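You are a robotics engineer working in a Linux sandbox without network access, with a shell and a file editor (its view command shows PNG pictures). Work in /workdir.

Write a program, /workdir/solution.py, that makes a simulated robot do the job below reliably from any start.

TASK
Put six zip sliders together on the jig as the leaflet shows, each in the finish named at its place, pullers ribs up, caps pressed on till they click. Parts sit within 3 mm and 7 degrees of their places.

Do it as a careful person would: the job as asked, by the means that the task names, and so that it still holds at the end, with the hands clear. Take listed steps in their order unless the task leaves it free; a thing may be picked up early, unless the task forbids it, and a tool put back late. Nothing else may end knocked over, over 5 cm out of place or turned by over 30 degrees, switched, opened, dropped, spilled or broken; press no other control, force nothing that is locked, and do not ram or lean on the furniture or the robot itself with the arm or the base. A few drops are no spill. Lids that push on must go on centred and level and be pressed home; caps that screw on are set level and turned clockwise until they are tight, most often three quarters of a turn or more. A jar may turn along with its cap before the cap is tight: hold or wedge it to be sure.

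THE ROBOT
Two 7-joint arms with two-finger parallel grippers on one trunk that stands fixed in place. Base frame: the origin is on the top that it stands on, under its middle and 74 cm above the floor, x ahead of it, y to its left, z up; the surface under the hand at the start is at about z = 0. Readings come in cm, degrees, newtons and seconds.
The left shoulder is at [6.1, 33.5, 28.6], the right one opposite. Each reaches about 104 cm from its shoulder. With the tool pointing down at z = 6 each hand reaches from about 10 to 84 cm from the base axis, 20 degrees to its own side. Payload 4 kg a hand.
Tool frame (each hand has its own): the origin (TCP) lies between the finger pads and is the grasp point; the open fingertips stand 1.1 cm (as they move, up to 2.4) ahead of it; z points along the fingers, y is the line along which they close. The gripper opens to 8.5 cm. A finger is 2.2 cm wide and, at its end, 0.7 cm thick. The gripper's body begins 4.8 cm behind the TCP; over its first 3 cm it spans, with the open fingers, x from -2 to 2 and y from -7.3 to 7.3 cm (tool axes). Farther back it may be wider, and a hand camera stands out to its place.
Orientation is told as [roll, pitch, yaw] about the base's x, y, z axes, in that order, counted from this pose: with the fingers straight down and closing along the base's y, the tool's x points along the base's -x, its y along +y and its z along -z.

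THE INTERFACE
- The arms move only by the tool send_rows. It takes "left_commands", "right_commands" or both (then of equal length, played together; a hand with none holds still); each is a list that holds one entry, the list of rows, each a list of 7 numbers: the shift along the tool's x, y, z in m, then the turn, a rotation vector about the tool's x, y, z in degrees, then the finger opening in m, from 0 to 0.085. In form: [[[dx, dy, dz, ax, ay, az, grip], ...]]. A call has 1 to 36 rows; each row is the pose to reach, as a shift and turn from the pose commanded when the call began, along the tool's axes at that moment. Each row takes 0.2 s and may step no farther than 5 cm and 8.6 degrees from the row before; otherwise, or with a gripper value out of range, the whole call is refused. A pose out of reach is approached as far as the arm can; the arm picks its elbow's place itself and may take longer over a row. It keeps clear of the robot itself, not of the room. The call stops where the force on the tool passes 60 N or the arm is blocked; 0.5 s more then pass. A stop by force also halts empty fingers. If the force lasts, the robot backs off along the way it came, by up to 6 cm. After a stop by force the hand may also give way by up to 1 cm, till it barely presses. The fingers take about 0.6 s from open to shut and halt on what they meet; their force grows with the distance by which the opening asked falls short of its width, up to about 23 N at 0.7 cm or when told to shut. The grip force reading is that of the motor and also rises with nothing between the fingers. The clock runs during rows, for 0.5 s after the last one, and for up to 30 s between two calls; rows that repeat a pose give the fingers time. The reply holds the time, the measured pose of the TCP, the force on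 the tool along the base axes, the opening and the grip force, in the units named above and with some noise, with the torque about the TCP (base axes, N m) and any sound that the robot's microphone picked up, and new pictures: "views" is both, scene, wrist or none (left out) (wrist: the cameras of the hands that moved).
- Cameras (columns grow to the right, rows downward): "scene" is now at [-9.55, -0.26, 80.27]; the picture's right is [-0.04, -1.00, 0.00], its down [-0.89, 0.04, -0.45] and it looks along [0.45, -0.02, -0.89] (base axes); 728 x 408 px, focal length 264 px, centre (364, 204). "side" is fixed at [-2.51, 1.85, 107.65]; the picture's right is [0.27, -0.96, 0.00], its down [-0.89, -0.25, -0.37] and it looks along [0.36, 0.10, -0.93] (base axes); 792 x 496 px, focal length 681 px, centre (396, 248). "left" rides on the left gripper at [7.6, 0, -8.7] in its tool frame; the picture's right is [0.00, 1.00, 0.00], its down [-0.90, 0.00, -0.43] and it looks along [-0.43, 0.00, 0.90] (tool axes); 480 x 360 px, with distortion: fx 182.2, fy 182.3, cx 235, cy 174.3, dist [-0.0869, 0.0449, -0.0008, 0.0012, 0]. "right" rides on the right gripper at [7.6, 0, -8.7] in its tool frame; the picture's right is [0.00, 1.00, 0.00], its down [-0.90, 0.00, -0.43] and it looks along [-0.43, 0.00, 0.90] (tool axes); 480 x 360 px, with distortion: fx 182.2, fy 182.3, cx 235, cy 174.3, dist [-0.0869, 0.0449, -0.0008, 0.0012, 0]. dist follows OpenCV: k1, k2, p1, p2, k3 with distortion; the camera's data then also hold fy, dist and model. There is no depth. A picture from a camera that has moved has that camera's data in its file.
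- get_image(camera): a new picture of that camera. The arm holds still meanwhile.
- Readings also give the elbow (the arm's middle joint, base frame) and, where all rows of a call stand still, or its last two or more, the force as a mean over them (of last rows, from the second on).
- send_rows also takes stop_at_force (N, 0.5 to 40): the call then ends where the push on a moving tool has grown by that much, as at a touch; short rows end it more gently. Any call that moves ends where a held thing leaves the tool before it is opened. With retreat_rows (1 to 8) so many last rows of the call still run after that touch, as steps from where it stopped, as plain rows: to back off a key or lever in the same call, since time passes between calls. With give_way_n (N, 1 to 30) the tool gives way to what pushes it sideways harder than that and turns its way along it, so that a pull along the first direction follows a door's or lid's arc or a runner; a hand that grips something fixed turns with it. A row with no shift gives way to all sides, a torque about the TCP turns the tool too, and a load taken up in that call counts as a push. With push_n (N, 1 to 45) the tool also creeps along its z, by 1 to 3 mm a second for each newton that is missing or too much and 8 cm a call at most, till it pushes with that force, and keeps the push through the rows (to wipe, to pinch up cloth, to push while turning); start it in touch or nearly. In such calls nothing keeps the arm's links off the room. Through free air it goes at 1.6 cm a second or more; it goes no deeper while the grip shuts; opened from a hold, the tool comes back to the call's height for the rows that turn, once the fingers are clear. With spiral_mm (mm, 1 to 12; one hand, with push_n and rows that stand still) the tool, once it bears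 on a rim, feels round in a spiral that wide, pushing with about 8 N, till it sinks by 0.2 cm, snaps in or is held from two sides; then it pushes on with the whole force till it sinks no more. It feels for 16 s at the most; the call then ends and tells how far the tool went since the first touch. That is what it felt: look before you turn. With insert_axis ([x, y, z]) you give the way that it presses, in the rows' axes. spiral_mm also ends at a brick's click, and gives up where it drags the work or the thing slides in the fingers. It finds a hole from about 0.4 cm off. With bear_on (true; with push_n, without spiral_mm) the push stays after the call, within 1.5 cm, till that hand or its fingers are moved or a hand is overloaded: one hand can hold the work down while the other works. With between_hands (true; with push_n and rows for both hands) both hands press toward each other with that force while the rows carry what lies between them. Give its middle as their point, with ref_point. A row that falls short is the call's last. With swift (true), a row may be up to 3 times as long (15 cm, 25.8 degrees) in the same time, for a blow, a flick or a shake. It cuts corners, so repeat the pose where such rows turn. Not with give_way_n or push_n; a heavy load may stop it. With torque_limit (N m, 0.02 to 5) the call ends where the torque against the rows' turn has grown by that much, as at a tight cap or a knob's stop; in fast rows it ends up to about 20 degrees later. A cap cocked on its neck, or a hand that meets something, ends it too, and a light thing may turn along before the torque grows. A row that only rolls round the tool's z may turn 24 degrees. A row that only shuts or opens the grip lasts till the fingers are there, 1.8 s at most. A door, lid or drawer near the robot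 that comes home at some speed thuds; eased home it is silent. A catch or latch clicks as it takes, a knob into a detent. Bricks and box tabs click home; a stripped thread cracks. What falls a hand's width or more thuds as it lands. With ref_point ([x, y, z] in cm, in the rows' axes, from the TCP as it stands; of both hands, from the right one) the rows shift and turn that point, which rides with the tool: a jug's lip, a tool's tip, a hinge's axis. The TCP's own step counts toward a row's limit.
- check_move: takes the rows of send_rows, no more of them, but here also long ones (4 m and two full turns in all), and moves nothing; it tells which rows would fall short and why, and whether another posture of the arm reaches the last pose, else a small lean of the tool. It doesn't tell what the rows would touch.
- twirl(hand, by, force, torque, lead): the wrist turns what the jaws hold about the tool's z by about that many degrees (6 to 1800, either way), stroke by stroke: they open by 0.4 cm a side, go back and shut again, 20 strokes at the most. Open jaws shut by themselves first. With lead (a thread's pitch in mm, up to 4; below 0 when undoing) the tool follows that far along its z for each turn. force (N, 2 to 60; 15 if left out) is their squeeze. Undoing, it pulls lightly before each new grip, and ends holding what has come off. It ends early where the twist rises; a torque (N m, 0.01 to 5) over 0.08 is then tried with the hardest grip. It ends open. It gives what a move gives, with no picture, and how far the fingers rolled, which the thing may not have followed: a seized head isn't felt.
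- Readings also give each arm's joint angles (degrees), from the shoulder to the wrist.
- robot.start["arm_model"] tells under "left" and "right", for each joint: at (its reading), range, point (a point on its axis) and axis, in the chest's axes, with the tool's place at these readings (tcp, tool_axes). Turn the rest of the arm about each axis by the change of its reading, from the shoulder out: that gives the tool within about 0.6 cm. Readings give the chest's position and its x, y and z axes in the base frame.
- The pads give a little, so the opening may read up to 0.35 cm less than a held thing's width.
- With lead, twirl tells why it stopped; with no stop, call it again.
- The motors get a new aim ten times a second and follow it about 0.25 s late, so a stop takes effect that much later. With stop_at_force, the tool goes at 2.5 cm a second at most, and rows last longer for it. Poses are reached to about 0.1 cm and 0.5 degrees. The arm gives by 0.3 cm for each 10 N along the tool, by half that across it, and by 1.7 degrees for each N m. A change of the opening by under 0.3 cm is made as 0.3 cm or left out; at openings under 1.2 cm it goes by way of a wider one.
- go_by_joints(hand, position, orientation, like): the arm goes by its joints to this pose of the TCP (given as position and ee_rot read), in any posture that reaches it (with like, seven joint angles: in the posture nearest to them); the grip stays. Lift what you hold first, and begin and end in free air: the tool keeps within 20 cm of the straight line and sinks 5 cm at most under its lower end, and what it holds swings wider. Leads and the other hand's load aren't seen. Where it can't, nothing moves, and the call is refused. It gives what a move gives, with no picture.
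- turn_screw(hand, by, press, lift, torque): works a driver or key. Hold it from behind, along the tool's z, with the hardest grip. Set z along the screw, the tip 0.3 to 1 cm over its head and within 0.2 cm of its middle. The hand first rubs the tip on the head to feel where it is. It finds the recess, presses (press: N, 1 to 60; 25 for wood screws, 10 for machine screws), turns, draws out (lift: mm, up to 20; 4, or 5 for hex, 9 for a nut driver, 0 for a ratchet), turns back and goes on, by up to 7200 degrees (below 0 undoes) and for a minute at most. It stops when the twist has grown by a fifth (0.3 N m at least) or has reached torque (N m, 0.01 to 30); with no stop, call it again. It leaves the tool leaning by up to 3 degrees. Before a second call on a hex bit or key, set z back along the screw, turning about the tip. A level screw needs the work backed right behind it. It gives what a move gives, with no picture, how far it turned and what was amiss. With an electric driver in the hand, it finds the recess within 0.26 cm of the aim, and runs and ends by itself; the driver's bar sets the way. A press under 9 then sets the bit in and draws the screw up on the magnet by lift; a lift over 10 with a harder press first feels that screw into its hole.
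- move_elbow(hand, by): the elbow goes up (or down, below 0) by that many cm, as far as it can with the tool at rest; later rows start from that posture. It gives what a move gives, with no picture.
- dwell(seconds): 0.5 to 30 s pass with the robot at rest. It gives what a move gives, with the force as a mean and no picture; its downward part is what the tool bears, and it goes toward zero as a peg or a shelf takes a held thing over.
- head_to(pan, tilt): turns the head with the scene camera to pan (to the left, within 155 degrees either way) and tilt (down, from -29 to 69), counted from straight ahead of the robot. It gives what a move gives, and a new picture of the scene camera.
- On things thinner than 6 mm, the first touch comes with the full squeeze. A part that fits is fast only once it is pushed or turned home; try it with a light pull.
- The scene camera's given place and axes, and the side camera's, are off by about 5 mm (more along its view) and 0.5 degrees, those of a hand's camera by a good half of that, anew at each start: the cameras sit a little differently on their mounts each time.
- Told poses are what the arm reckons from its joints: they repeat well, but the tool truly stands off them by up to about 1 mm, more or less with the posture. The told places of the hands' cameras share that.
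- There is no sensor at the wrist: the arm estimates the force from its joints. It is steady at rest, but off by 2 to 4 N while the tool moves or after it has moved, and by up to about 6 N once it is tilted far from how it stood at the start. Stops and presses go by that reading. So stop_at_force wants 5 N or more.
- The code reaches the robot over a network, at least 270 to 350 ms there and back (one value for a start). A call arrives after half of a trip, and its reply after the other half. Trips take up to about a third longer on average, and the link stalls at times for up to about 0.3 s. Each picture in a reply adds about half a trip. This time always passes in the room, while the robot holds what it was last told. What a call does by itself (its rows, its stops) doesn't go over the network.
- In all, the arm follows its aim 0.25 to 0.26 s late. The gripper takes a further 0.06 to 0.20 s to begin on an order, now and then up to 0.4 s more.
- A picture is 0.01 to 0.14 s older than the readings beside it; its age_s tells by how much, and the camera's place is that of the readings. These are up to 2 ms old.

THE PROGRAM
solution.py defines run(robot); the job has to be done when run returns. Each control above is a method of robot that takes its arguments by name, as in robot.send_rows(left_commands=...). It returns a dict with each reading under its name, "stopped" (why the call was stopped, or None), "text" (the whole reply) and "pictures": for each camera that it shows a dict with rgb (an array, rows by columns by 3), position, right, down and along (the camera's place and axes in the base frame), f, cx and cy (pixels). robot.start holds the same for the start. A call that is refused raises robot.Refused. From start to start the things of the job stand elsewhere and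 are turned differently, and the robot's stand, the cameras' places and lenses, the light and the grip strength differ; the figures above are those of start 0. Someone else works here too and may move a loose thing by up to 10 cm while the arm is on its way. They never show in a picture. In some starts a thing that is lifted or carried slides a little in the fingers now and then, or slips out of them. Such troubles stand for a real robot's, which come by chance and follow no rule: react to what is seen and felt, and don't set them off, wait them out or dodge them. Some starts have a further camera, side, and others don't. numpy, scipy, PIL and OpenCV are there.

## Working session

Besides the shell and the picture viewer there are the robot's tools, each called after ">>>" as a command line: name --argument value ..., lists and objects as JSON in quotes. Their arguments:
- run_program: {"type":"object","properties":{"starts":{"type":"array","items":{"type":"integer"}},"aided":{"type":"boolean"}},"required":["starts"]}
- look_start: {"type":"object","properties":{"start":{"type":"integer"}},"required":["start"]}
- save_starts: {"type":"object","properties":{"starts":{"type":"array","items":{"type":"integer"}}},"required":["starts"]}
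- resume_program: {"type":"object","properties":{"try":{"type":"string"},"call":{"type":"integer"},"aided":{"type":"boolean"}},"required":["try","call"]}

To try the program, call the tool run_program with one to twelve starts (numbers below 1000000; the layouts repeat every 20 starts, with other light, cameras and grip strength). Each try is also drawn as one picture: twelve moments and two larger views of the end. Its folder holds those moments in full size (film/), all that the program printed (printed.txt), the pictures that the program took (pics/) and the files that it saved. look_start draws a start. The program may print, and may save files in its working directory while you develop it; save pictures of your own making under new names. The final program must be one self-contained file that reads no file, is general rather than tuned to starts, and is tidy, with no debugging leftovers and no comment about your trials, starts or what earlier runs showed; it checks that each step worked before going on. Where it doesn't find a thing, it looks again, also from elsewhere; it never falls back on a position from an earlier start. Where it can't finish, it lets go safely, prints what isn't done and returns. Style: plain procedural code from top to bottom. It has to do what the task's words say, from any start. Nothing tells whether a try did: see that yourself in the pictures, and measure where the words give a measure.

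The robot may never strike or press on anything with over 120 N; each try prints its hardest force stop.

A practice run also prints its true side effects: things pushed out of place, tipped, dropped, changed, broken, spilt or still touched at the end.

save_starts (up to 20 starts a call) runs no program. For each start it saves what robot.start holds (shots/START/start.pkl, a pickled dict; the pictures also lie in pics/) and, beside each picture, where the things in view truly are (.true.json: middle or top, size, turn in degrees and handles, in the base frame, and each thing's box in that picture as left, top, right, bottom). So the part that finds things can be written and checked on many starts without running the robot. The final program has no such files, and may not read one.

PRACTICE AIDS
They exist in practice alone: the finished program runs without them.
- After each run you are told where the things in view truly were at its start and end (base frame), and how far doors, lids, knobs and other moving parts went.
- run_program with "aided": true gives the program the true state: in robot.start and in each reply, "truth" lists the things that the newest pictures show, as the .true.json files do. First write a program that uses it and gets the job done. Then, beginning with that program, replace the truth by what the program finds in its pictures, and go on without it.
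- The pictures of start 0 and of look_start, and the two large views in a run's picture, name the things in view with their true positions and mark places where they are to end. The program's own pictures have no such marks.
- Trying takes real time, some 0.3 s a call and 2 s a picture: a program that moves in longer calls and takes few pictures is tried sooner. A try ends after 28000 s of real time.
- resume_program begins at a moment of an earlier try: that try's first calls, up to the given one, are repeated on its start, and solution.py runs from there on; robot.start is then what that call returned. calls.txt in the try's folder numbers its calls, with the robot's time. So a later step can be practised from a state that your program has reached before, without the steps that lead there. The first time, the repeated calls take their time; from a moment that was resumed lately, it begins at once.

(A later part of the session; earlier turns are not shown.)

```bash
cd /workdir; cat src/h_work.py src/z_run.py; cat devlog.py build.py ed.py dv.py
```

```text
# ---------------------------------------------------------------- taking, carrying and setting down

CARRY_GAP, CARRY_HEIGHT = 1.1, 3.15
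PECKS = ((0, 0), (0.2, 0), (-0.2, 0), (0, 0.15), (0, -0.15), (0.42, 0), (-0.42, 0))


def holds(job, plan):
    return plan.least < width(job, plan.hand) < plan.width + 0.35


def held_pose(job, hand):
    return tool_pose(job, hand) @ np.linalg.inv(job.held.grip)


def lower(job, hand, goal, force=10):
    """Brings a hand the last stretch to a pose, with a halt on the way that corrects its aim."""
    return (move(job, hand, [goal @ frame((0, 0, -0.9))], hold=1, stop_at_force=force)
            and move(job, hand, [goal], hold=1, step=0.5, stop_at_force=force))


def let_go(job, hand, opening):
    """Opens the fingers and draws them away."""
    if job.held is not None:
        job.held.pose = held_pose(job, hand)
    move(job, hand, opening=opening, hold=3, touching=True)
    job.held = None
    move(job, hand, [job.aim[hand] @ frame((0, 0, -2.5))], step=1.0)


def take(job, part, plan):
    """Shuts a hand on a part, after a last look at it; gives False if it doesn't hold it."""
    hand, shape, middle, job.fresh = plan.hand, SHAPES[part.kind], middle_of(part), None
    view = photograph(job, hand, plan.pose @ frame((0, 0, -3.5)), plan.opening)
    check = fit(shape, part.pose, [view], (0.3, 0.3, 0.02, 0.001, 0.001, 5), cover(job, middle, part))
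    moved = np.abs(apply(check.pose, shape.points) - apply(part.pose, shape.points)).max()
    print("  check", round(moved, 2), np.round(check.shares, 2))  #dev
    if (moved > 0.3 or check.shares[0] < 0.37) and not part.confirmed:
        part.confirmed = look_again(job, part, hand) and apart(middle_of(part), middle) < 0.3
        return False
    part.confirmed = False
    if lower(job, hand, plan.pose):
        if part.kind == "puller" and plan.grip[2, 3] > tip_depth(plan.width) and plan.grip[2, 2] < -0.999:
            move(job, hand, [shifted(plan.pose, z=-0.45)], step=0.2, touching=True)
        move(job, hand, opening=0.0, hold=4, touching=True)
        x, _, z = undo(plan.pose, tool_pose(job, hand)[:3, 3])
        part.grip = plan.grip @ frame((x, 0, z))
        log_state(job, hand, "shut", part)  #dev
        if holds(job, plan):
            job.held = part
            return True
    part.failures, part.misses = part.failures + 1, part.misses + 1
    job.failed_grips.append(plan.pose)
    let_go(job, hand, plan.opening)
    look_again(job, part, hand)
    return False


def ways_across(job, start, end):
    """Lists of stops between two points: first those that keep off the holders and are short."""
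    (_, first, _), (_, last, _) = undo(job.jig, [start, end])
    stops = [(LANE_X, last), (LANE_X, first), (RACK_X, last)] + [(x, y) for x in (LANE_X, 9.0) for y in (-19.5, 19.5)]
    stops = [apply(job.jig, (x, y, start[2] - PLATE_TOP)) for x, y in stops]

    def cost(way):
        corners = [start, *way, (end[0], end[1], start[2])]
        x, y, _ = undo(job.jig, np.vstack([along_line(np.array(a), np.array(b), 0.5) for a, b in zip(corners, corners[1:])])).T
        return len(x) + 10 * ((x > -4.6) & (x < 8) & (np.abs(y) < 17)).sum()

    return sorted((way for count in range(4) for way in permutations(stops, count)), key=cost)


def skim(job, plan, goal):
    """Poses that take the held part to above a goal, low and over level ground, where a slip does least harm."""
    hand, part, at = plan.hand, job.held, job.aim[plan.hand]
    middle = undo(part.grip, SHAPES[part.kind].middle)
    start, end = apply(at, middle), apply(goal, middle)
    points = np.vstack([undo(part.grip, SHAPES[part.kind].points[::3]), finger_points(plan.width + 0.35, plan.width)])
    height = np.maximum(cv2.dilate(obstacles(job, part)[1], np.ones((5, 5))) + CARRY_GAP, CARRY_HEIGHT)
    need = min(0.8, *room(job, hand, np.array([at, goal]))) - 0.3
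    for way in ways_across(job, start, end)[:25]:
        for turning_leg in np.argsort(-np.linalg.norm(np.diff([start, *way, end], axis=0), axis=1)):
            axes = [(at if leg < turning_leg else goal)[:3, :3] for leg in range(len(way))]
            poses = np.array([at] + path(job, hand, [frame(stop - turned @ middle, turned) for stop, turned in zip(way, axes)] + [goal], 1.8))
            poses[:, 2, 3] = ndimage.maximum_filter1d(poses[:, 2, 3] - headroom(job, height, poses, points), 5)
            if room(job, hand, poses).min() > need:
                return [poses[0], *poses, poses[-1]]
    return route(job, hand, goal)[:-1]


def still_held(job, plan, way=()):
    """Whether the hand still holds its part; if not, the part is looked for, a little way back along the hand's path."""
    part, at = job.held, tool_pose(job, plan.hand)
    if holds(job, plan):
        return True
    if len(way):
        at = way[max(np.argmin([np.linalg.norm(pose - at) for pose in way]) - 2, 0)]
    let_go(job, plan.hand, plan.opening)
    lose(job, part, apply(at, undo(part.grip, SHAPES[part.kind].middle)))
    return False


def put_down(job, plan, pose):
    """Lowers the held part the last stretch to a pose of the hand, lets go and looks at how it lies."""
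    part = job.held
    move(job, plan.hand, [pose], hold=1, step=0.5, stop_at_force=8)
    log_state(job, plan.hand, "put down", part)  #dev
    let_go(job, plan.hand, plan.width + 1.0)
    part.regrip = False
    look_again(job, part, plan.hand)


def carry(job, plan, goal):
    """Carries the held part to a pose of the hand; gives False if it was lost on the way, or had to be put back."""
    hand, way = plan.hand, []
    arrived = move(job, hand, [shifted(job.aim[hand], z=0.8)], step=0.4, touching=True, stop_at_force=14)
    if arrived and holds(job, plan):
        way = skim(job, plan, goal) + [goal]
        arrived = move(job, hand, way, hold=1)
        if not arrived and holds(job, plan):
            travel(job, hand, shifted(plan.pose, z=0.9))
    if not still_held(job, plan, way):
        return False
    if not arrived:
        job.held.failures += 1
        job.failed_grips.append(plan.pose)
        put_down(job, plan, plan.pose)
    return arrived


# ---------------------------------------------------------------- assembling

def off_seat(place, part):
    """How far a part is from its seat: along the holder, across it, upward, and in degrees."""
    seat = seat_of(place, part.kind)
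    ends = np.array([(0.0, 0, 0)] if part.kind == "cap" else [(-1.5, 0, 0), (1.5, 0, 0)])
    x, y, z = np.abs(undo(seat, apply(part.pose, SHAPES[part.kind].middle + ends)) - SHAPES[part.kind].middle - ends).max(0)
    turned = angle_between(part.pose[:3, 0], seat[:3, 0])
    return np.array([x, y, z, max(min(turned, 180 - turned) if part.kind == "cap" else turned, angle_between(part.pose[:3, 2], seat[:3, 2]))])


def sits_well(place, part, leeway=0.0):
    """Whether a body or a puller lies at its seat, truly enough for the next part to go on."""
    limits = np.array((0.17, 0.17, 0.1, 4) if part.kind == "body" else (0.15, 0.14, 0.28, 4.2))
    return (off_seat(place, part) < limits + min(leeway + 0.03 * part.failures, 0.11)).all()


def seat_part(job, place, part):
    part.seated, place.parts[part.kind] = True, part
    note_supports(job)


def unseat_part(job, place, kind):
    part = place.parts.pop(kind)
    part.seated, part.failures = False, part.failures + 1
    note_supports(job)


def measure_place(job, place):
    """Measures a holder and the parts on it in the latest views; a part that has left its seat counts as loose again."""
    views, offset = job.look.views, float(np.clip(place.y, HOLDER_YS[-2], HOLDER_YS[1]))
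    found = fit(HOLDERS, job.jig @ frame((0, offset, 0)), views, (0.3, 0.3, 0.001, 0.001, 0.001, 0.001), cover(job, place.holder[:3, 3]))
    place.holder, place.hand = found.pose @ frame((0, place.y - offset, 0)), job.look.hand
    print("  holder", np.round(undo(job.jig, place.holder[:3, 3]) - (0, place.y, 0), 2), np.round(found.shares, 2))  #dev
    well = True
    for kind, part in list(place.parts.items()):
        if well:
            found = fit_at_seat(job, place, kind, views, part)
            part.pose = found.pose
            well = np.mean(found.shares) > 0.3 and sits_well(place, part, 0.05)
        if not well:
            unseat_part(job, place, kind)
    return well


def slide_body(job, part, plan, place):
    """Slides the held body along the plate onto its holder's tongue, up to the stop."""
    hand, way = plan.hand, place.holder[:3, 0]
    home = seat_of(place, "body") @ part.grip
    home[2, 3] = job.aim[hand][2, 3] - 0.08
    left = (home[:3, 3] - job.aim[hand][:3, 3]) @ way
    move(job, hand, [shifted(home, *(-way * left))], hold=1, step=0.4, touching=True)
    log_state(job, hand, "lined up", part)  #dev
    move(job, hand, [shifted(home, *(way * 0.22))], hold=2, step=0.4, touching=True, stop_at_force=16)
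    short = (home[:3, 3] - tool_pose(job, hand)[:3, 3]) @ way
    log_state(job, hand, "slid short %.2f" % short, part)  #dev
    back = left - short if short > 0.5 else 0.0
    move(job, hand, [shifted(tool_pose(job, hand), *(-way * back))], hold=1, step=0.4, touching=True)
    let_go(job, hand, 3.0)
    return True


def lay_puller(job, part, plan, place):
    """Lays the held puller with its crossbar between the body's lugs and its tail in the holder's cradle."""
    hand, seat = plan.hand, seat_of(place, "puller")
    if not carry(job, plan, shifted(seat, z=1.3) @ part.grip):
        return False
    goal = shifted(seat @ part.grip, z=0.04)
    move(job, hand, [shifted(goal, z=0.7)], hold=1, step=0.5)
    if not still_held(job, plan):
        return False
    move(job, hand, [goal], hold=1, step=0.3, touching=True, stop_at_force=8)
    log_state(job, hand, "laid", part)  #dev
    let_go(job, hand, 2.8)
    return True


def set_cap(job, part, plan, place):
    """Sets the held cap over the body's lugs, feeling about till it sinks over them; else stands it before the holder."""
    hand, seat = plan.hand, seat_of(place, "cap")
    before = seat @ frame((LANE_X - SEAT["cap"][0], 0, 0)) @ part.grip
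    if not carry(job, plan, shifted(before, z=0.3)):
        return False
    move(job, hand, [shifted(before, z=1.0), shifted(seat @ part.grip, z=1.0)], step=1.0)
    for x, y in PECKS:
        goal = seat @ frame((x, y, 0)) @ part.grip
        move(job, hand, [shifted(goal, z=0.75)], hold=1)
        if not still_held(job, plan):
            return False
        move(job, hand, [shifted(goal, z=0.7)], hold=1)
        move(job, hand, [shifted(goal, z=0.05)], hold=2, step=0.2, touching=True)
        log_state(job, hand, "set %s %.2f" % ((x, y), tool_pose(job, hand)[2, 3] - goal[2, 3]), part)  #dev
        if tool_pose(job, hand)[2, 3] - goal[2, 3] < 0.475:
            move(job, hand, [shifted(tool_pose(job, hand), z=0.03)], touching=True)
            let_go(job, hand, 2.2)
            return True
        move(job, hand, [shifted(goal, z=1.0)], touching=True)
    cap_failed(job, part, place)
    move(job, hand, [shifted(before, z=1.0), shifted(before, z=-0.2)], step=1.0)
    if still_held(job, plan):
        put_down(job, plan, shifted(before, z=0.04 - SEAT["cap"][2]))
    return False


def cap_failed(job, part, place):
    """Has the place measured anew; after every second failure its puller, which may be in the way, is laid anew too."""
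    part.failures, place.hand, place.cap_failures = part.failures + 1, None, place.cap_failures + 1
    if place.cap_failures % 2 == 0:
        place.parts["puller"].regrip = True
        unseat_part(job, place, "puller")


def press_cap(job, part, place, hand, clicks):
    """Presses a cap that stands at its seat with the shut fingertips, ever harder, till one more click is heard."""
    tops = np.array([seat_of(place, "cap") @ hand_at((0, 0, 0.83 + tip_depth(0.0)), yaw) for yaw in (0, 180)])
    near = tops[:, :3, 0] @ job.aim[hand][:3, 0] > 0
    top = tops[np.argmin(strain(job, hand, tops) - 50 * near)]
    if apart(job.aim[hand][:3, 3], top[:3, 3]) > 1.5:
        travel(job, hand, shifted(top, z=2.5))
    move(job, hand, [shifted(top, z=1.5)], opening=0.0, hold=4)
    for depth in (0.3, 0.7, 0.95, 1.2, 1.5):
        moved = move(job, hand, [shifted(top, z=-depth)], hold=2, step=0.3, touching=True)
        height = tool_pose(job, hand)[2, 3] - top[2, 3]
        log_state(job, hand, "press %.2f: %.2f" % (depth, height), None)  #dev
        if job.clicks > clicks or not moved or not -0.2 < height < 0.47:
            break
    move(job, hand, [shifted(top, z=2.5)], step=1.0)
    if abs(height) < 0.2 and (job.clicks > clicks or (depth == 1.5 and height < 0.06)):
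        part.pose = seat_of(place, "cap")
        seat_part(job, place, part)
        return
    views = look_at(job, place.holder[:3, 3] + (-1, 0, 0), hand)
    found = identify(job, middle_of(part), views, ["cap"], part)
    log_found(job, "unpressed", middle_of(part), found)  #dev
    felt = height > -0.1
    if found or felt:
        update(job, part, found or fit_at_seat(job, place, "cap", views, part))
    part.regrip, part.confirmed = True, felt
    cap_failed(job, part, place)
    if not (found or felt):
        lose(job, part, middle_of(part))


def fit_on(job, part, plan, place):
    """Takes a part, fits it at its place and checks the outcome."""
    hand, clicks = plan.hand, job.clicks
    if part.kind != "body" and place.hand != hand:
        look_at(job, seat_of(place, "body")[:3, 3], hand)
    if (part.kind == "body" or place.hand != hand) and not measure_place(job, place):
        return
    if not take(job, part, plan) or not {"body": slide_body, "puller": lay_puller, "cap": set_cap}[part.kind](job, part, plan, place):
        return
    if part.kind == "cap":
        press_cap(job, part, place, hand, clicks)
        return
    views = look_at(job, place.holder[:3, 3] + (-1, 0, 0), hand)
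    found = fit_at_seat(job, place, part.kind, views, part)
    part.pose, part.flat, part.hand = found.pose, found.flat, hand
    if np.mean(found.shares) > 0.36 and measure_place(job, place) and sits_well(place, part):
        seat_part(job, place, part)
        return
    part.failures, place.hand = part.failures + 1, None
    part.regrip = part.failures % 2 == 0
    look_again(job, part, hand, views)


def on_the_plate(job, part):
    x, y, _ = undo(job.jig, middle_of(part))
    return PLATE[0] < x < PLATE[1] + 1 and abs(y) < PLATE[3]


def in_the_way(place, kind, part):
    """Whether a loose part lies where the hand and its load pass to fit a part of this kind."""
    x, y, _ = undo(place.holder, apply(part.pose, SHAPES[part.kind].points)).T
    return ((x > (-7.8 if kind == "body" else -3.4)) & (x < 4) & (np.abs(y) < (1.2 if kind == "cap" else 2.2))).any()


def work_on(job, place, kind):
    """Does the next thing that it takes to get a part of the right finish onto its place."""
    loose = [part for part in job.parts if not part.seated]
    plans = [(plan_grip(job, part, place), part) for part in loose if part.kind == kind and part.finish == place.finish]
    if not plans:
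        take_stock(job, survey(job))
        place.tries[kind] += 5
        return
    plan, part = min(plans, key=lambda pair: (pair[0].cost if pair[0] else 200) + 4 * pair[1].failures - 30 * on_the_plate(job, pair[1])
                     + apart(middle_of(pair[1]), place.holder[:3, 3]) / 8)
    blockers = [other for other in loose if other is not part and other.misses < 5 and in_the_way(place, kind, other)]
    if blockers:
        part, farthest = blockers[0], max(job.places, key=lambda other: abs(other.y - place.y))
        plan = plan_grip(job, part, farthest, may_fit=False)
    log_plan(job, part, plan, place)  #dev
    may_stay = not blockers and not part.regrip and job.fresh is part
    if may_stay and kind != "cap" and sits_well(place, part):
        seat_part(job, place, part)
    elif may_stay and kind == "cap" and (off_seat(place, part) < (0.2, 0.2, 0.7, 20)).all():
        press_cap(job, part, place, part.hand, job.clicks)
    elif part.misses > 2 and part.trust < 1.15 and not part.confirmed:
        job.false.append(middle_of(part))
        lose(job, part, middle_of(part))
    elif plan is None:
        part.failures, part.misses = part.failures + 1, part.misses + 1
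        look_again(job, part)
    elif plan.stop is not None:
        if take(job, part, plan) and carry(job, plan, shifted(plan.stop, z=0.9)):
            put_down(job, plan, plan.stop)
    elif kind == "body" and (job.fresh is not part or part.hand != plan.hand):
        look_again(job, part, plan.hand)
    else:
        fit_on(job, part, plan, place)


# ---------------------------------------------------------------- the job

MOST_TRIES = 28


def begin(robot):
    job = SimpleNamespace(robot=robot, now=robot.start, jig=None, board=None, leaflet=None, held=None, fresh=None, look=None,
                          parts=[], places=[], false=[], examined=[], failed_grips=[], rounds=0, clicks=0,
                          aim={}, opening={}, shoulder={}, roll_sign={}, mount={}, lens={})
    for hand in HANDS:
        arm = robot.start["arm_model"][hand]
        job.aim[hand], job.opening[hand] = tool_pose(job, hand), 8.5
        job.shoulder[hand] = np.add(arm["point"][1], robot.start["chest position"])
        job.roll_sign[hand] = -np.sign(np.dot(arm["axis"][6], arm["tool_axes"][2]))
    return job


def get_bearings(job):
    """Calibrates the hands' cameras, finds the jig and reads its labels; gives the views taken, or None."""
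    for hand in HANDS:
        move(job, hand, [shifted(job.aim[hand], z=3)])
        park(job, hand)
    views = []
    for hand in HANDS:
        shots = []
        for pose in survey_poses(job, hand):
            travel(job, hand, pose, hold=3)
            move(job, hand, views="wrist")
            log_picture(job, hand)  #dev
            shots.append((job.now["pictures"][hand], tool_pose(job, hand)))
        job.mount[hand] = find_mount([picture for picture, _ in shots[:4]])
        job.lens[hand] = make_view(shots[0][0], np.eye(4), job.mount[hand], 8.5)
        views += [make_view(picture, tool, job.mount[hand], 8.5) for picture, tool in shots]
    job.jig = find_jig(views)
    if job.jig is None:
        views += survey(job)
        job.jig = find_jig(views)
    if job.jig is None:
        return None
    job.board, job.leaflet = job.jig, find_leaflet(job.jig, views)
    note_supports(job)
    for ys in (HOLDER_YS[:3], HOLDER_YS[3:]):
        hand = HANDS[int(apply(job.jig, (0, ys[1], 0))[1] > 0)]
        close = [photograph(job, hand, job.jig @ hand_at((-9, ys[1] + y, 8), 180)) for y in (2.5, -2.5)]
        job.places += [SimpleNamespace(y=y, holder=job.jig @ frame((0, y, 0)), finish=read_label(job.jig, close, y), parts={},
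                                       tries=dict.fromkeys(KINDS, 0), cap_failures=0, hand=None) for y in ys]
    return views


def assemble(job):
    views = get_bearings(job)
    if views is None:
        return
    take_stock(job, views)
    log_stock(job)  #dev
    first, others = job.places[0], job.places[1:]
    steps = [(first, kind) for kind in KINDS] + [(place, kind) for kind in KINDS for place in others]
    while True:
        todo = [(place, kind) for place, kind in steps if len(place.parts) == KINDS.index(kind) and place.tries[kind] < MOST_TRIES]
        if not todo or job.now["time"] > TIME_ALLOWED:
            return
        place, kind = todo[0]
        place.tries[kind] += 1
        work_on(job, place, kind)


def withdraw(job):
    """Puts down whatever is still held, and takes both hands clear."""
    for hand in HANDS:
        if job.held is not None and job.opening[hand] == 0 and width(job, hand) > 0.2:
            move(job, hand, [shifted(job.aim[hand], z=-held_pose(job, hand)[2, 3])], step=0.5, stop_at_force=6)
            let_go(job, hand, width(job, hand) + 1.0)
    for hand in HANDS:
        park(job, hand)


def run(robot):
    job = begin(robot)
    try:
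        assemble(job)
    except robot.Refused as refusal:
        print("Stopped, as a call was refused:", refusal)
    finally:  #dev
        log_dump(job)  #dev
    withdraw(job)
    if not job.places:
        print("Not done: the jig wasn't found.")
    for number, place in enumerate(job.places, 1):
        for kind in KINDS:
            if kind not in place.parts:
                print(f"Not done: the {place.finish} {kind} at place {number} from the left.")


import pickle, time
LOG, STATES = [], []
def _r(v, n=2): return np.round(np.asarray(v, float), n).tolist()
def _truth(job, kind, p):
    T = [t for t in job.now.get("truth") or [] if kind in t["name"] and apart(t["centre"], p) < 3]
    if not T: return ""
    t = min(T, key=lambda t: apart(t["centre"], p))
    return "T[%s %s y%d t%d]" % (t["name"][0], _r(np.subtract(t["centre"], p)), wrap(t["yaw"] + 90), t["tilt"])
def _pose(kind, pose): return "%s y%.0f t%.0f" % (_r(apply(pose, SHAPES[kind].middle)), heading(pose[:, 0]), angle_between(pose[:3, 2], (0, 0, 1)))
def log_call(job, hand, aim):
    job.calls = getattr(job, "calls", 0) + 1
    t = job.now["text"]
    if job.now["stopped"] or "out of reach" in t or "leant" in t:
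        print("  !! call", job.calls, hand, job.now[hand + "_position"], "aim", _r(aim[:3, 3], 1), str(job.now["stopped"])[:70], [l[:120] for l in t.split("\n") if "out of reach" in l or "leant" in l])
    elif "heard" in t and "snap" not in t:
        print("  !! call", job.calls, [l[:80] for l in t.split("\n") if "heard" in l])
def log_picture(job, hand):
    LOG.append({})
    with open("log.pkl", "ab" if len(LOG) > 1 else "wb") as f:
        pickle.dump(dict(tag="c%d" % job.calls, hand=hand, tool=tool_pose(job, hand), width=width(job, hand), cam=job.now["pictures"][hand], truth=job.now.get("truth")), f)
def log_found(job, tag, spot, f):
    print(" ", tag, "p%d" % (len(LOG) - 1), _r(spot[:2], 1), f and "%s %s %s %s s%.1f tr%.1f %s %s %s" % (f.finish, f.kind, _pose(f.kind, f.pose), "flat" if f.flat else "LEAN", f.score, f.trust, _r(f.shares), _r(f.colour, 1), _truth(job, f.kind, apply(f.pose, SHAPES[f.kind].middle))))
def log_state(job, hand, tag, part):
    r = job.now
    print("  " + tag, "c%d" % job.calls, r[hand + "_position"], "F", r[hand + "_contact_force"], "w", width(job, hand), "SNAP" if "snap" in r["text"] else "")
def log_seat(job, place, f):
    rel = np.linalg.inv(seat_of(place, f.kind)) @ f.pose
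    print("  seat p%d" % (len(LOG) - 1), f.kind, _r(rel[:3, 3]), _r(Rotation.from_matrix(rel[:3, :3]).as_rotvec(degrees=True), 1), "s%.1f" % f.score, _r(f.shares), _truth(job, f.kind, apply(f.pose, SHAPES[f.kind].middle)))
def log_hand(job, hand, part, pose, f):
    rel = np.linalg.inv(pose) @ f.pose
    LOG[-1]["held"] = (part.kind, pose)
    print("  in hand p%d" % (len(LOG) - 1), _r(rel[:3, 3]), _r(Rotation.from_matrix(rel[:3, :3]).as_rotvec(degrees=True), 1), "s%.1f" % f.score, _r(f.shares), _truth(job, part.kind, apply(pose, SHAPES[part.kind].middle)))
def log_plan(job, part, plan, place):
    job.mark = job.calls
    STATES.append((job.calls, pickle.dumps({k: v for k, v in vars(job).items() if k not in ("robot", "now", "look", "lens", "rest", "ground", "fresh")})))
    print("PLAN t%d c%d" % (job.now["time"], job.calls), [p is place for p in job.places].index(True), part.finish, part.kind, _pose(part.kind, part.pose), plan and "%s w%.1f o%.1f cost %.1f lean %.0f %s" % (plan.hand, plan.width, plan.opening, plan.cost, angle_between(plan.pose[:3, 2], (0, 0, -1)),
          "FIT" if plan.stop is None else "stop " + _pose(part.kind, plan.stop @ np.linalg.inv(plan.grip))))
def log_stock(job):
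    print("jig", _r(job.jig[:3, 3]), "leaflet", _r(undo(job.jig, job.leaflet[:3, 3]), 1), [p.finish[0] for p in job.places], "t", job.now["time"], "missing", missing(job), len(job.parts))
def log_dump(job):
    print("END t", job.now["time"], "calls", job.calls, "pictures", len(LOG), "cpu %.0f" % time.process_time(), "MB", __import__("resource").getrusage(0).ru_maxrss // 1000)
    pickle.dump(dict(tag="job", jig=job.jig, mount=job.mount, shoulder=job.shoulder, states=STATES), open("log.pkl", "ab"))
import glob,sys
s=''.join(open(f).read() for f in sorted(glob.glob('/workdir/src/*.py')))
if 'final' in sys.argv: s=''.join(l for l in s.splitlines(True) if not l.rstrip().endswith('#dev'))
else:
    s+=open('/workdir/devlog.py').read()
    for f in sys.argv[1:]: s+=open(f).read()
open('/workdir/solution.py','w').write(s); compile(s,'solution.py','exec'); print(len(s.splitlines()),'lines')
def sub(path, old, new, count=1):
    s=open(path).read(); assert s.count(old)>=1, (path, old); open(path,'w').write(s.replace(old,new,count))
def cut(path, start, end=None):
    s=open(path).read(); i=s.index(start); j=s.index(end,i) if end else len(s); return s[i:j]
def swap(path, start, end, new): sub(path, cut(path,start,end), new)
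A,B,C,D,E,F,G,H,Z=['/workdir/src/'+f+'.py' for f in 'a_head b_see c_find d_parts e_move f_stock g_plan h_work z_run'.split()]
"""dev helpers on top of the src pieces"""
import os,glob,pickle,time,sys
os.environ['OMP_NUM_THREADS']='1';os.environ['OPENBLAS_NUM_THREADS']='1'
for _f in sorted(glob.glob('/workdir/src/[a-y]_*.py')): exec(compile(open(_f).read(),_f,'exec'))
from mont import mont
cv2.setNumThreads(1)
RUNS=sorted(glob.glob('/workdir/runs/007_*'))+sorted(glob.glob('/workdir/runs/016_*'))
def log(r):
    f=open(r+'/log.pkl','rb'); L=[]
    while f.peek(1): L.append(pickle.load(f))
    return L[0] if isinstance(L[0],list) else L
NOMINAL=frame(CAMERA_AT,CAMERA_AXES)
def overlay(view,items,centre=None,half=(42,42),s=4,text='',hides=None,gamma=.75):
    if centre is None: centre=apply(items[0][1],items[0][0].middle)
    u=np.clip(project(view,centre).round().astype(int),half,np.array([480,360])-half); o=u-half
    im=view.rgb[o[1]:u[1]+half[1],o[0]:u[0]+half[0],::-1]
    im=cv2.resize(np.ascontiguousarray(im),None,fx=s,fy=s,interpolation=cv2.INTER_CUBIC); im=(255*(im/255.)**gamma).astype(np.uint8)
    for shape,pose in items:
        g=in_sight(shape,pose,view,hides or nothing)
        for i,ol in zip(g.seen,g.outline):
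            a,b=[((project(view,apply(pose,shape.points[i]+k*shape.tangents[i]))-o+.5)*s-.5)*16 for k in(-.25,.25)]
            cv2.line(im,tuple(a.astype(int).tolist()),tuple(b.astype(int).tolist()),(255,0,255) if ol else (255,255,0),1,cv2.LINE_AA,4)
    im=np.ascontiguousarray(im[::-1,::-1])
    for k,t in enumerate(text.split('\n')): cv2.putText(im,t,(2,12+13*k),0,0.42,(0,0,255),1,cv2.LINE_AA)
    return im
def show(ims,cols,out='/workdir/v/a.png'): mont(ims,out,cols=cols,flip=False)
np.set_printoptions(precision=2,suppress=True,linewidth=200)
exec(open('/workdir/devlog.py').read())
SH={'left':np.array([6.1,33.5,28.6]),'right':np.array([6.1,-33.5,28.6])}
def fake_job(jig):
    job=SimpleNamespace(jig=jig,board=jig,leaflet=jig,failed_grips=[],examined=[],rounds=0,clicks=0,parts=[],false=[],held=None,shoulder=SH,now={'time':0},calls=0)
    job.places=[SimpleNamespace(y=y,holder=jig@frame((0,y,0)),finish=f,parts={},hand=None) for y,f in zip(HOLDER_YS,'gold black silver black silver gold'.split())]
    note_supports(job); return job
def load_state(run,i=None,call=None):
    L=log(run); S=L[-1]['states']
    c,s=S[i] if i is not None else [x for x in S if x[0]==call][-1]
    job=SimpleNamespace(**pickle.loads(s)); job.fresh=job.look=None; job.board=getattr(job,"board",job.jig); job.leaflet=getattr(job,"leaflet",job.board); job.failed_grips=getattr(job,"failed_grips",[]); note_supports(job)
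    job.now={'time':0,'left_joint angles':[0]*7,'right_joint angles':[0]*7}
    e=next(e for e in L if 'cam' in e)
    job.lens={h:make_view(e['cam'],np.eye(4),job.mount[h],8.5) for h in HANDS}
    return job,L
rr=_r
```

```bash
cd /workdir; ls runs | tail -12; grep -v "^  seat\|^  holder\|^  check" runs/025_start64/printed.txt | cut -c1-220 | head -150
```

```text
024_start49
024_start50
025_start61
025_start62
025_start64
025_start71
025_start72
025_start75
025_start76
025_start77
025_start78
025_start79
14.0 {'gold': 0.83, 'silver': 0.06, 'black': -0.04}
8.399999999999999 {'gold': -0.2, 'silver': 0.18, 'black': 0.59}
2.8 {'gold': 0.07, 'silver': 0.66, 'black': 0.12}
-2.8 {'gold': -0.16, 'silver': 0.16, 'black': 0.54}
-8.399999999999999 {'gold': -0.02, 'silver': 0.48, 'black': 0.06}
-14.0 {'gold': 0.78, 'silver': 0.03, 'black': -0.06}
  examine p16 [37.8, 33.0] gold body [36.84, 32.56, 0.77] y24 t0 flat s8.4 tr2.3 [0.65, 0.65, 0.68] [1.3, -0.3] T[g [-0.04, 0.04, 0.03] y23 t0]
  examine p19 [47.8, 25.0] silver body [46.65, 25.06, 1.67] y-176 t0 flat s8.2 tr2.3 [0.71, 0.69, 0.76] [0.1, 0.2] T[s [0.05, 0.04, 0.03] y-175 t0]
  examine p19 [47.0, 21.6] gold body [47.56, 20.36, 1.69] y124 t0 flat s8.7 tr2.4 [0.58, 0.8, 0.56] [1.7, -0.7] T[g [0.04, 0.04, 0.01] y125 t0]
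  examine p22 [26.2, 24.6] black body [25.93, 23.62, 1.67] y81 t0 flat s5.0 tr1.5 [0.8, 0.67, 0.03] [0.2, -0.7] 
  examine p25 [41.0, 20.4] black body [41.14, 19.29, 1.67] y102 t0 flat s8.3 tr2.7 [0.72, 0.64, 0.76] [0.1, -1.2] T[b [0.06, 0.01, 0.03] y102 t0]
  examine p28 [29.6, 17.6] silver body [28.92, 16.33, 1.7] y63 t0 flat s7.6 tr2.1 [0.7, 0.75, 0.72] [0.1, 0.3] T[s [-0.02, 0.07, -0.0] y63 t0]
  examine p31 [46.8, 6.4] silver puller [44.47, 6.57, 1.91] y2 t0 flat s10.7 tr2.5 [0.78, 0.72, 0.66] [0.1, 0.5] T[s [0.03, 0.03, -0.01] y2 t0]
  examine p34 [42.8, 1.4] gold puller [44.49, 1.09, 1.9] y-4 t0 flat s6.1 tr1.5 [0.61, 0.67, 0.45] [1.7, -0.3] T[g [0.01, 0.11, 0.0] y-3 t0]
  examine p37 [43.2, -4.0] black puller [44.5, -3.88, 1.9] y1 t0 flat s8.9 tr2.3 [0.65, 0.6, 0.57] [0.1, -0.9] T[b [0.0, 0.08, -0.0] y1 t0]
  examine p40 [43.0, -9.4] gold puller [44.44, -9.19, 1.9] y-1 t0 flat s6.7 tr1.6 [0.65, 0.63, 0.57] [1.7, -0.2] T[g [0.06, 0.09, 0.0] y-1 t0]
  examine p43 [42.8, -14.4] silver puller [44.47, -14.15, 1.9] y3 t0 flat s12.1 tr2.9 [0.75, 0.71, 0.68] [0.1, 0.4] T[s [0.03, 0.05, 0.0] y3 t0]
  examine p46 [43.4, -20.4] black puller [44.48, -19.6, 1.89] y-2 t0 flat s8.0 tr2.0 [0.58, 0.57, 0.53] [0.1, -1.0] T[b [0.02, -0.0, 0.01] y-2 t0]
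  examine p49 [21.2, -23.0] silver cap [20.79, -22.89, 1.0] y154 t41 LEAN s2.4 tr1.4 [0.54, 0.69, 0.57] [0.1, 0.2] 
  examine p52 [35.2, -29.2] black cap [34.49, -29.1, 1.31] y11 t0 flat s3.0 tr1.9 [0.65, 0.6, 0.64] [0.1, -1.0] T[b [0.01, 0.0, -0.01] y11 t0]
  examine p55 [45.4, -32.0] gold cap [45.1, -31.79, 1.32] y159 t0 flat s2.8 tr1.5 [0.58, 0.68, 0.63] [1.5, -0.3] T[g [-0.0, -0.01, -0.02] y-20 t0]
  examine p58 [23.8, -34.2] black cap [23.7, -33.6, 1.31] y75 t0 flat s3.6 tr2.3 [0.63, 0.62, 0.58] [0.1, -1.0] T[b [-0.0, 0.0, -0.01] y76 t0]
  examine p61 [38.6, -35.8] silver cap [38.41, -35.59, 1.31] y124 t0 flat s3.2 tr1.8 [0.48, 0.6, 0.5] [0.1, 0.3] T[s [-0.01, -0.01, -0.01] y-55 t0]
  examine p64 [44.0, -37.2] gold cap [43.28, -37.84, 1.3] y40 t0 flat s2.6 tr1.4 [0.8, 0.65, 0.76] [1.6, -0.4] 
jig [32.78, -6.56, 1.9] leaflet [0.0, -0.2, -0.0] ['g', 'b', 's', 'b', 's', 'g'] t 258.9 missing set() 18
PLAN t258 c84 0 gold body [36.84, 32.56, 0.77] y24 t0 left w1.7 o3.3 cost 6.4 lean 0 stop [27.18, 7.44, 2.74] y0 t0
  shut c89 [38.22, 33.2, 2.56] F [-0.2, 1.7, -1.2] w 1.75 
  put down c92 [28.73, 7.47, 4.47] F [-1.8, 0.5, -0.2] w 1.75 
  again p68 [27.2, 7.5] gold body [27.16, 7.47, 2.68] y-1 t0 flat s8.0 tr2.2 [0.67, 0.79, 0.59] [1.7, -0.5] T[g [0.04, 0.03, 0.02] y-1 t0]
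PLAN t291 c97 0 gold body [27.16, 7.47, 2.68] y-1 t0 left w1.7 o3.3 cost 0.2 lean 0 FIT
  shut c101 [28.65, 7.42, 4.5] F [-0.6, 0.6, 2.2] w 1.71 
  lined up c102 [28.66, 7.43, 4.5] F [-1.0, 1.5, 4.5] w 1.71 
  slid short 0.03 c103 [32.46, 7.5, 4.51] F [-6.6, 2.1, 4.4] w 1.71 
PLAN t319 c109 0 gold puller [44.49, 1.09, 1.9] y-4 t0 left w1.7 o3.3 cost 8.8 lean 15 FIT
  shut c113 [44.39, 1.12, 4.36] F [1.3, 1.0, 0.8] w 1.67 
  laid c117 [33.47, 7.46, 5.64] F [0.1, 0.2, 1.8] w 1.67 
PLAN t349 c122 0 gold cap [43.28, -37.84, 1.3] y40 t0 right w0.9 o2.5 cost 0.3 lean 0 FIT
  shut c131 [43.31, -37.8, 3.49] F [-1.4, 0.4, 0.0] w 0.91 
  set (0, 0) 0.40 c139 [30.84, 7.58, 5.99] F [-3.8, -1.1, 6.9] w 0.91 
  press 0.30: 0.11 c144 [30.81, 7.64, 6.32] F [-3.0, -0.5, 9.4] w 0.0 
  press 0.70: -0.00 c145 [30.81, 7.62, 6.21] F [-5.1, -2.0, 15.6] w 0.0 SNAP
PLAN t408 c146 1 black body [41.14, 19.29, 1.67] y102 t0 right w1.7 o3.3 cost 7.5 lean 0 stop [27.18, 1.84, 2.74] y0 t0
  shut c150 [40.83, 20.79, 3.45] F [-3.3, 0.1, 0.5] w 1.75 
  put down c154 [28.64, 1.87, 4.53] F [-3.6, 0.0, 0.5] w 1.75 
  again p84 [27.1, 1.9] black body [27.15, 1.87, 2.7] y-0 t0 flat s8.6 tr2.8 [0.7, 0.67, 0.71] [0.1, -0.9] T[b [-0.05, 0.03, 0.0] y-1 t0]
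PLAN t440 c159 1 black body [27.15, 1.87, 2.7] y-0 t0 right w1.7 o3.3 cost 0.3 lean 0 FIT
  shut c163 [28.7, 1.93, 4.54] F [-1.5, 0.0, 0.7] w 1.75 
  lined up c164 [28.72, 1.81, 4.53] F [-1.4, -0.1, 3.3] w 1.75 
  slid short -0.04 c165 [32.62, 1.89, 4.53] F [-4.2, 0.9, 4.1] w 1.75 
PLAN t468 c171 2 silver body [28.92, 16.33, 1.7] y63 t0 left w1.7 o3.3 cost 7.4 lean 0 stop [27.18, -3.76, 2.74] y0 t0
  shut c176 [29.63, 17.65, 3.45] F [0.5, 0.4, 2.2] w 1.71 
  put down c179 [28.7, -3.78, 4.53] F [0.6, 0.3, 0.8] w 1.71 
  again p92 [27.2, -3.8] silver body [27.2, -3.8, 2.68] y-0 t0 flat s7.6 tr2.1 [0.8, 0.62, 0.45] [0.1, 0.3] T[s [0.1, 0.1, 0.02] y0 t0]
PLAN t501 c184 2 silver body [27.2, -3.8, 2.68] y-0 t0 left w1.7 o3.3 cost 0.4 lean 0 FIT
  shut c188 [28.69, -3.84, 4.49] F [0.0, 0.4, 1.4] w 1.75 
  lined up c189 [28.69, -3.77, 4.52] F [-0.1, -0.4, 3.5] w 1.75 
  slid short 0.03 c190 [32.47, -3.68, 4.47] F [-5.3, 0.8, 4.5] w 1.75 
PLAN t528 c196 3 black body [25.93, 23.62, 1.67] y81 t0 right w1.7 o3.3 cost 7.4 lean 0 stop [27.18, -9.36, 2.74] y0 t0
  again p100 [25.9, 23.6] None
lost black body [25.9, 23.6, 1.7]
  examine p106 [32.4, 24.2] black body [32.33, 23.15, 1.66] y85 t0 flat s8.0 tr2.6 [0.75, 0.59, 0.78] [0.1, -1.2] T[b [-0.03, 0.05, 0.04] y86 t0]
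PLAN t570 c208 3 black body [32.33, 23.15, 1.66] y85 t0 right w1.7 o3.3 cost 7.4 lean 0 stop [27.18, -9.36, 2.74] y0 t0
  shut c213 [32.49, 24.62, 3.51] F [-0.7, 0.7, 0.9] w 1.71 
  put down c217 [28.71, -9.31, 4.55] F [-1.2, 0.7, 0.3] w 1.71 
  again p110 [27.2, -9.3] black body [27.3, -9.38, 2.7] y0 t0 flat s8.7 tr2.8 [0.74, 0.72, 0.66] [0.1, -0.8] T[b [-0.0, 0.08, -0.0] y0 t0]
PLAN t606 c222 3 black body [27.3, -9.38, 2.7] y0 t0 right w1.7 o3.3 cost 0.2 lean 0 FIT
  shut c226 [28.79, -9.4, 4.45] F [-0.7, 0.2, -0.1] w 1.71 
  lined up c227 [28.79, -9.39, 4.45] F [-0.7, 0.3, -0.1] w 1.71 
  slid short -0.05 c228 [32.58, -9.34, 4.44] F [-6.9, 2.3, 3.9] w 1.71 
PLAN t633 c234 4 silver body [46.65, 25.06, 1.67] y-176 t0 left w1.7 o3.3 cost 7.8 lean 0 stop [27.18, -14.96, 2.74] y0 t0
  shut c239 [45.14, 24.97, 3.48] F [0.1, 2.8, -0.4] w 1.75 
  put down c243 [28.65, -15.02, 4.53] F [-1.7, 1.3, -1.3] w 1.75 
  again p118 [27.1, -15.0] silver body [27.07, -14.96, 2.68] y1 t0 flat s7.6 tr2.1 [0.65, 0.83, 0.61] [0.1, 0.5] T[s [0.03, -0.04, 0.02] y1 t0]
PLAN t672 c248 4 silver body [27.07, -14.96, 2.68] y1 t0 left w1.7 o3.3 cost 0.5 lean 0 FIT
  shut c252 [28.56, -14.95, 4.53] F [0.3, 1.9, 0.5] w 1.75 
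  lined up c253 [28.54, -14.89, 4.52] F [0.3, 0.6, 3.3] w 1.75 
  slid short -0.00 c254 [32.51, -14.88, 4.52] F [-2.2, 0.1, 5.2] w 1.75 
PLAN t702 c260 5 gold body [47.56, 20.36, 1.69] y124 t0 left w1.7 o3.3 cost 7.8 lean 0 stop [27.18, -20.56, 2.74] y0 t0
  shut c264 [46.78, 21.58, 3.46] F [-0.6, 0.0, 0.4] w 1.75 
  put down c268 [28.67, -20.52, 4.47] F [0.4, 0.7, 0.6] w 1.75 
  again p126 [27.2, -20.5] gold body [27.21, -20.47, 2.69] y0 t0 flat s8.4 tr2.3 [0.71, 0.84, 0.68] [1.6, -0.2] T[g [-0.01, -0.03, 0.01] y1 t0]
PLAN t737 c273 5 gold body [27.21, -20.47, 2.69] y0 t0 left w1.7 o3.3 cost 0.6 lean 0 FIT
  shut c277 [28.73, -20.44, 4.49] F [-0.2, 0.9, 1.6] w 1.75 
  lined up c278 [28.74, -20.43, 4.49] F [-0.7, 0.8, 3.5] w 1.75 
  slid short -0.00 c279 [32.57, -20.49, 4.49] F [-4.3, 1.8, 3.3] w 1.75 
PLAN t767 c285 1 black puller [44.5, -3.88, 1.9] y1 t0 left w1.7 o3.3 cost 8.9 lean 15 FIT
  shut c292 [44.36, -3.89, 4.45] F [-1.3, 3.4, 3.4] w 1.67 
  laid c296 [33.47, 1.88, 5.71] F [0.4, 0.2, 1.2] w 1.67 
PLAN t807 c301 2 silver puller [44.47, 6.57, 1.91] y2 t0 left w1.7 o3.3 cost 8.8 lean 15 FIT
  shut c305 [44.3, 6.55, 4.41] F [3.1, 2.4, 2.3] w 1.67 
  laid c309 [33.45, -3.71, 5.7] F [-1.0, 1.1, 4.0] w 1.67 
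PLAN t838 c314 3 black puller [44.48, -19.6, 1.89] y-2 t0 right w1.7 o3.3 cost 9.7 lean 15 FIT
  shut c319 [44.42, -19.63, 4.33] F [-0.9, -0.2, 1.0] w 1.67 
  laid c323 [33.62, -9.33, 5.72] F [-2.0, 0.4, 3.6] w 1.67 
PLAN t873 c328 4 silver puller [44.47, -14.15, 1.9] y3 t0 left w1.7 o3.3 cost 8.9 lean 15 FIT
  shut c334 [44.86, -14.15, 4.15] F [1.2, 0.8, 3.4] w 1.71 
  laid c338 [33.96, -14.92, 5.5] F [0.2, 2.1, 2.2] w 1.71 
PLAN t914 c343 5 gold puller [44.44, -9.19, 1.9] y-1 t0 left w1.7 o3.3 cost 8.9 lean 15 FIT
  shut c347 [44.3, -9.19, 4.42] F [0.0, 0.8, 2.3] w 1.67 
  laid c351 [33.51, -20.45, 5.7] F [-1.0, 2.0, 1.4] w 1.67 
PLAN t947 c356 1 black cap [34.49, -29.1, 1.31] y11 t0 right w0.9 o2.5 cost 0.2 lean 0 FIT
  shut c364 [34.5, -29.1, 3.52] F [-0.6, -0.7, 0.4] w 0.91 
  set (0, 0) 0.10 c370 [30.8, 1.93, 5.71] F [-0.8, -0.5, 2.3] w 0.91 
  press 0.30: 0.11 c375 [30.81, 1.97, 6.32] F [-0.9, -1.1, 10.8] w 0.0 
  press 0.70: 0.07 c376 [30.82, 1.99, 6.28] F [-2.3, -1.4, 17.4] w 0.0 
  press 0.95: -0.03 c377 [30.81, 1.94, 6.18] F [-2.7, -4.2, 21.8] w 0.0 SNAP
PLAN t999 c378 2 silver cap [38.41, -35.59, 1.31] y124 t0 right w0.9 o2.5 cost 2.2 lean 0 FIT
  shut c385 [38.44, -35.63, 3.5] F [-1.6, -1.0, -0.5] w 0.91 
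  set (0, 0) 0.57 c393 [30.78, -3.59, 6.16] F [-3.3, -2.4, 10.9] w 0.91 
  set (0.2, 0) 0.55 c397 [31.06, -3.61, 6.14] F [-1.9, -0.6, 10.4] w 0.91 
  set (-0.2, 0) 0.57 c401 [30.63, -3.63, 6.16] F [-0.6, -2.0, 9.9] w 0.91 
  set (0, 0.15) 0.60 c405 [30.83, -3.46, 6.19] F [-3.6, -4.5, 14.3] w 0.91 
  set (0, -0.15) 0.52 c409 [30.79, -3.71, 6.11] F [-3.6, -0.3, 10.9] w 0.91 
  set (0.42, 0) 0.52 c413 [31.16, -3.64, 6.11] F [-1.2, -2.4, 10.1] w 0.91 
  set (-0.42, 0) 0.58 c417 [30.35, -3.62, 6.17] F [-1.6, -3.6, 11.6] w 0.91 
  put down c420 [27.18, -3.61, 4.58] F [-1.9, -0.5, 0.3] w 0.91 
  again p164 [27.2, -3.6] silver cap [27.26, -3.61, 2.3] y-0 t0 flat s4.1 tr2.3 [0.79, 0.64, 0.65] [0.1, 0.5] T[s [0.04, 0.01, 0.0] y-180 t0]
PLAN t1091 c425 2 silver cap [27.26, -3.61, 2.3] y-0 t0 right w0.9 o2.5 cost 0.3 lean 0 FIT
  shut c432 [27.26, -3.58, 4.52] F [-0.4, 0.2, 0.7] w 0.91 
  set (0, 0) 0.11 c438 [30.8, -3.65, 5.73] F [-2.3, -1.7, 3.2] w 0.91 
  press 0.30: 0.11 c443 [30.8, -3.64, 6.32] F [-2.3, -1.7, 8.9] w 0.0 
  press 0.70: -0.01 c444 [30.81, -3.64, 6.2] F [-4.5, -3.0, 16.8] w 0.0 SNAP
PLAN t1132 c445 3 black cap [23.7, -33.6, 1.31] y75 t0 right w2.1 o3.7 cost 15.2 lean 20 stop [27.18, -6.56, 2.6] y-180 t0
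  shut c449 [24.25, -33.7, 3.6] F [-1.3, -1.6, -0.6] w 2.09 
  put down c453 [27.15, -6.02, 4.85] F [-1.6, -2.0, 1.0] w 2.09 
  again p172 [27.1, -6.6] black cap [27.16, -6.55, 2.31] y179 t0 flat s2.9 tr1.9 [0.7, 0.62, 0.66] [0.1, -0.8] T[b [0.04, -0.05, -0.01] y-180 t0]
PLAN t1163 c458 3 black cap [27.16, -6.55, 2.31] y179 t0 right w0.9 o2.5 cost 2.2 lean 0 FIT
  shut c462 [27.17, -6.53, 4.51] F [0.4, -1.3, -0.1] w 0.91 
  set (0, 0) 0.07 c469 [30.83, -9.27, 5.67] F [-1.3, -1.1, 0.1] w 0.91 
  press 0.30: 0.10 c474 [30.84, -9.25, 6.31] F [-3.3, -1.7, 11.2] w 0.0 
  press 0.70: -0.00 c475 [30.81, -9.27, 6.21] F [-3.6, -2.7, 17.9] w 0.0 SNAP
PLAN t1204 c476 4 silver cap [20.79, -22.89, 1.0] y154 t41 left w0.9 o2.5 cost 16.9 lean 2 stop [27.18, -14.96, 2.52] y-180 t11
  shut c481 [20.82, -22.81, 3.56] F [-0.1, 0.4, 1.9] w 0.91 
  put down c484 [28.43, -14.9, 4.68] F [1.3, 1.8, 0.3] w 0.91 
  again p177 [27.2, -14.9] silver cap [27.11, -14.96, 2.3] y1 t0 flat s3.2 tr1.6 [0.52, 0.53, 0.44] [0.1, 0.4] 
PLAN t1238 c489 4 silver cap [27.11, -14.96, 2.3] y1 t0 left w0.9 o2.5 cost 0.5 lean 0 FIT
  shut c493 [27.12, -14.99, 4.5] F [0.4, 1.7, 0.9] w 0.91 
  set (0, 0) 0.46 c499 [30.81, -14.78, 6.06] F [-0.1, 1.9, 7.7] w 0.91 
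  press 0.30: 0.15 c504 [30.85, -14.83, 6.36] F [-1.8, 1.3, 9.6] w 0.0 
  press 0.70: 0.12 c505 [30.87, -14.87, 6.33] F [-3.0, 3.4, 16.8] w 0.0 
  press 0.95: -0.00 c506 [30.81, -14.85, 6.21] F [-3.8, 5.4, 19.8] w 0.0 SNAP
PLAN t1272 c507 5 gold cap [45.1, -31.79, 1.32] y159 t0 right w0.9 o2.5 cost 6.4 lean 0 stop [27.18, -17.76, 2.34] y-180 t0
  shut c512 [45.09, -31.81, 3.54] F [-0.5, -0.6, 0.3] w 0.91 
  !! call 514 right [43.72, -14.35, 5.66] aim [42.4, 4.0, 5.8] stopped in row 12 (right hand): the held thing left the tool; the comm []
lost gold cap [44.0, -17.5, 3.6]
  examine p185 [45.8, -19.6] gold cap [45.68, -19.39, 1.73] y6 t37 LEAN s2.0 tr1.1 [0.59, 0.58, 0.48] [2.0, -0.9] T[g [0.12, -0.01, 0.17] y4 t146]
PLAN t1316 c523 5 gold cap [45.68, -19.39, 1.73] y6 t37 left w0.9 o2.5 cost 18.0 lean 1 stop [27.18, -20.56, 2.72] y0 t24
  shut c527 [45.07, -19.39, 3.47] F [-0.8, 0.7, 0.9] w 0.91 
  put down c530 [27.01, -20.56, 4.58] F [-0.6, 0.4, 1.7] w 0.91 
  again p189 [27.3, -20.6] gold cap [27.51, -20.6, 2.3] y174 t180 LEAN s2.9 tr1.6 [0.59, 0.64, 0.47] [2.0, -0.8] T[g [-0.01, -0.0, -0.0] y0 t180]
```

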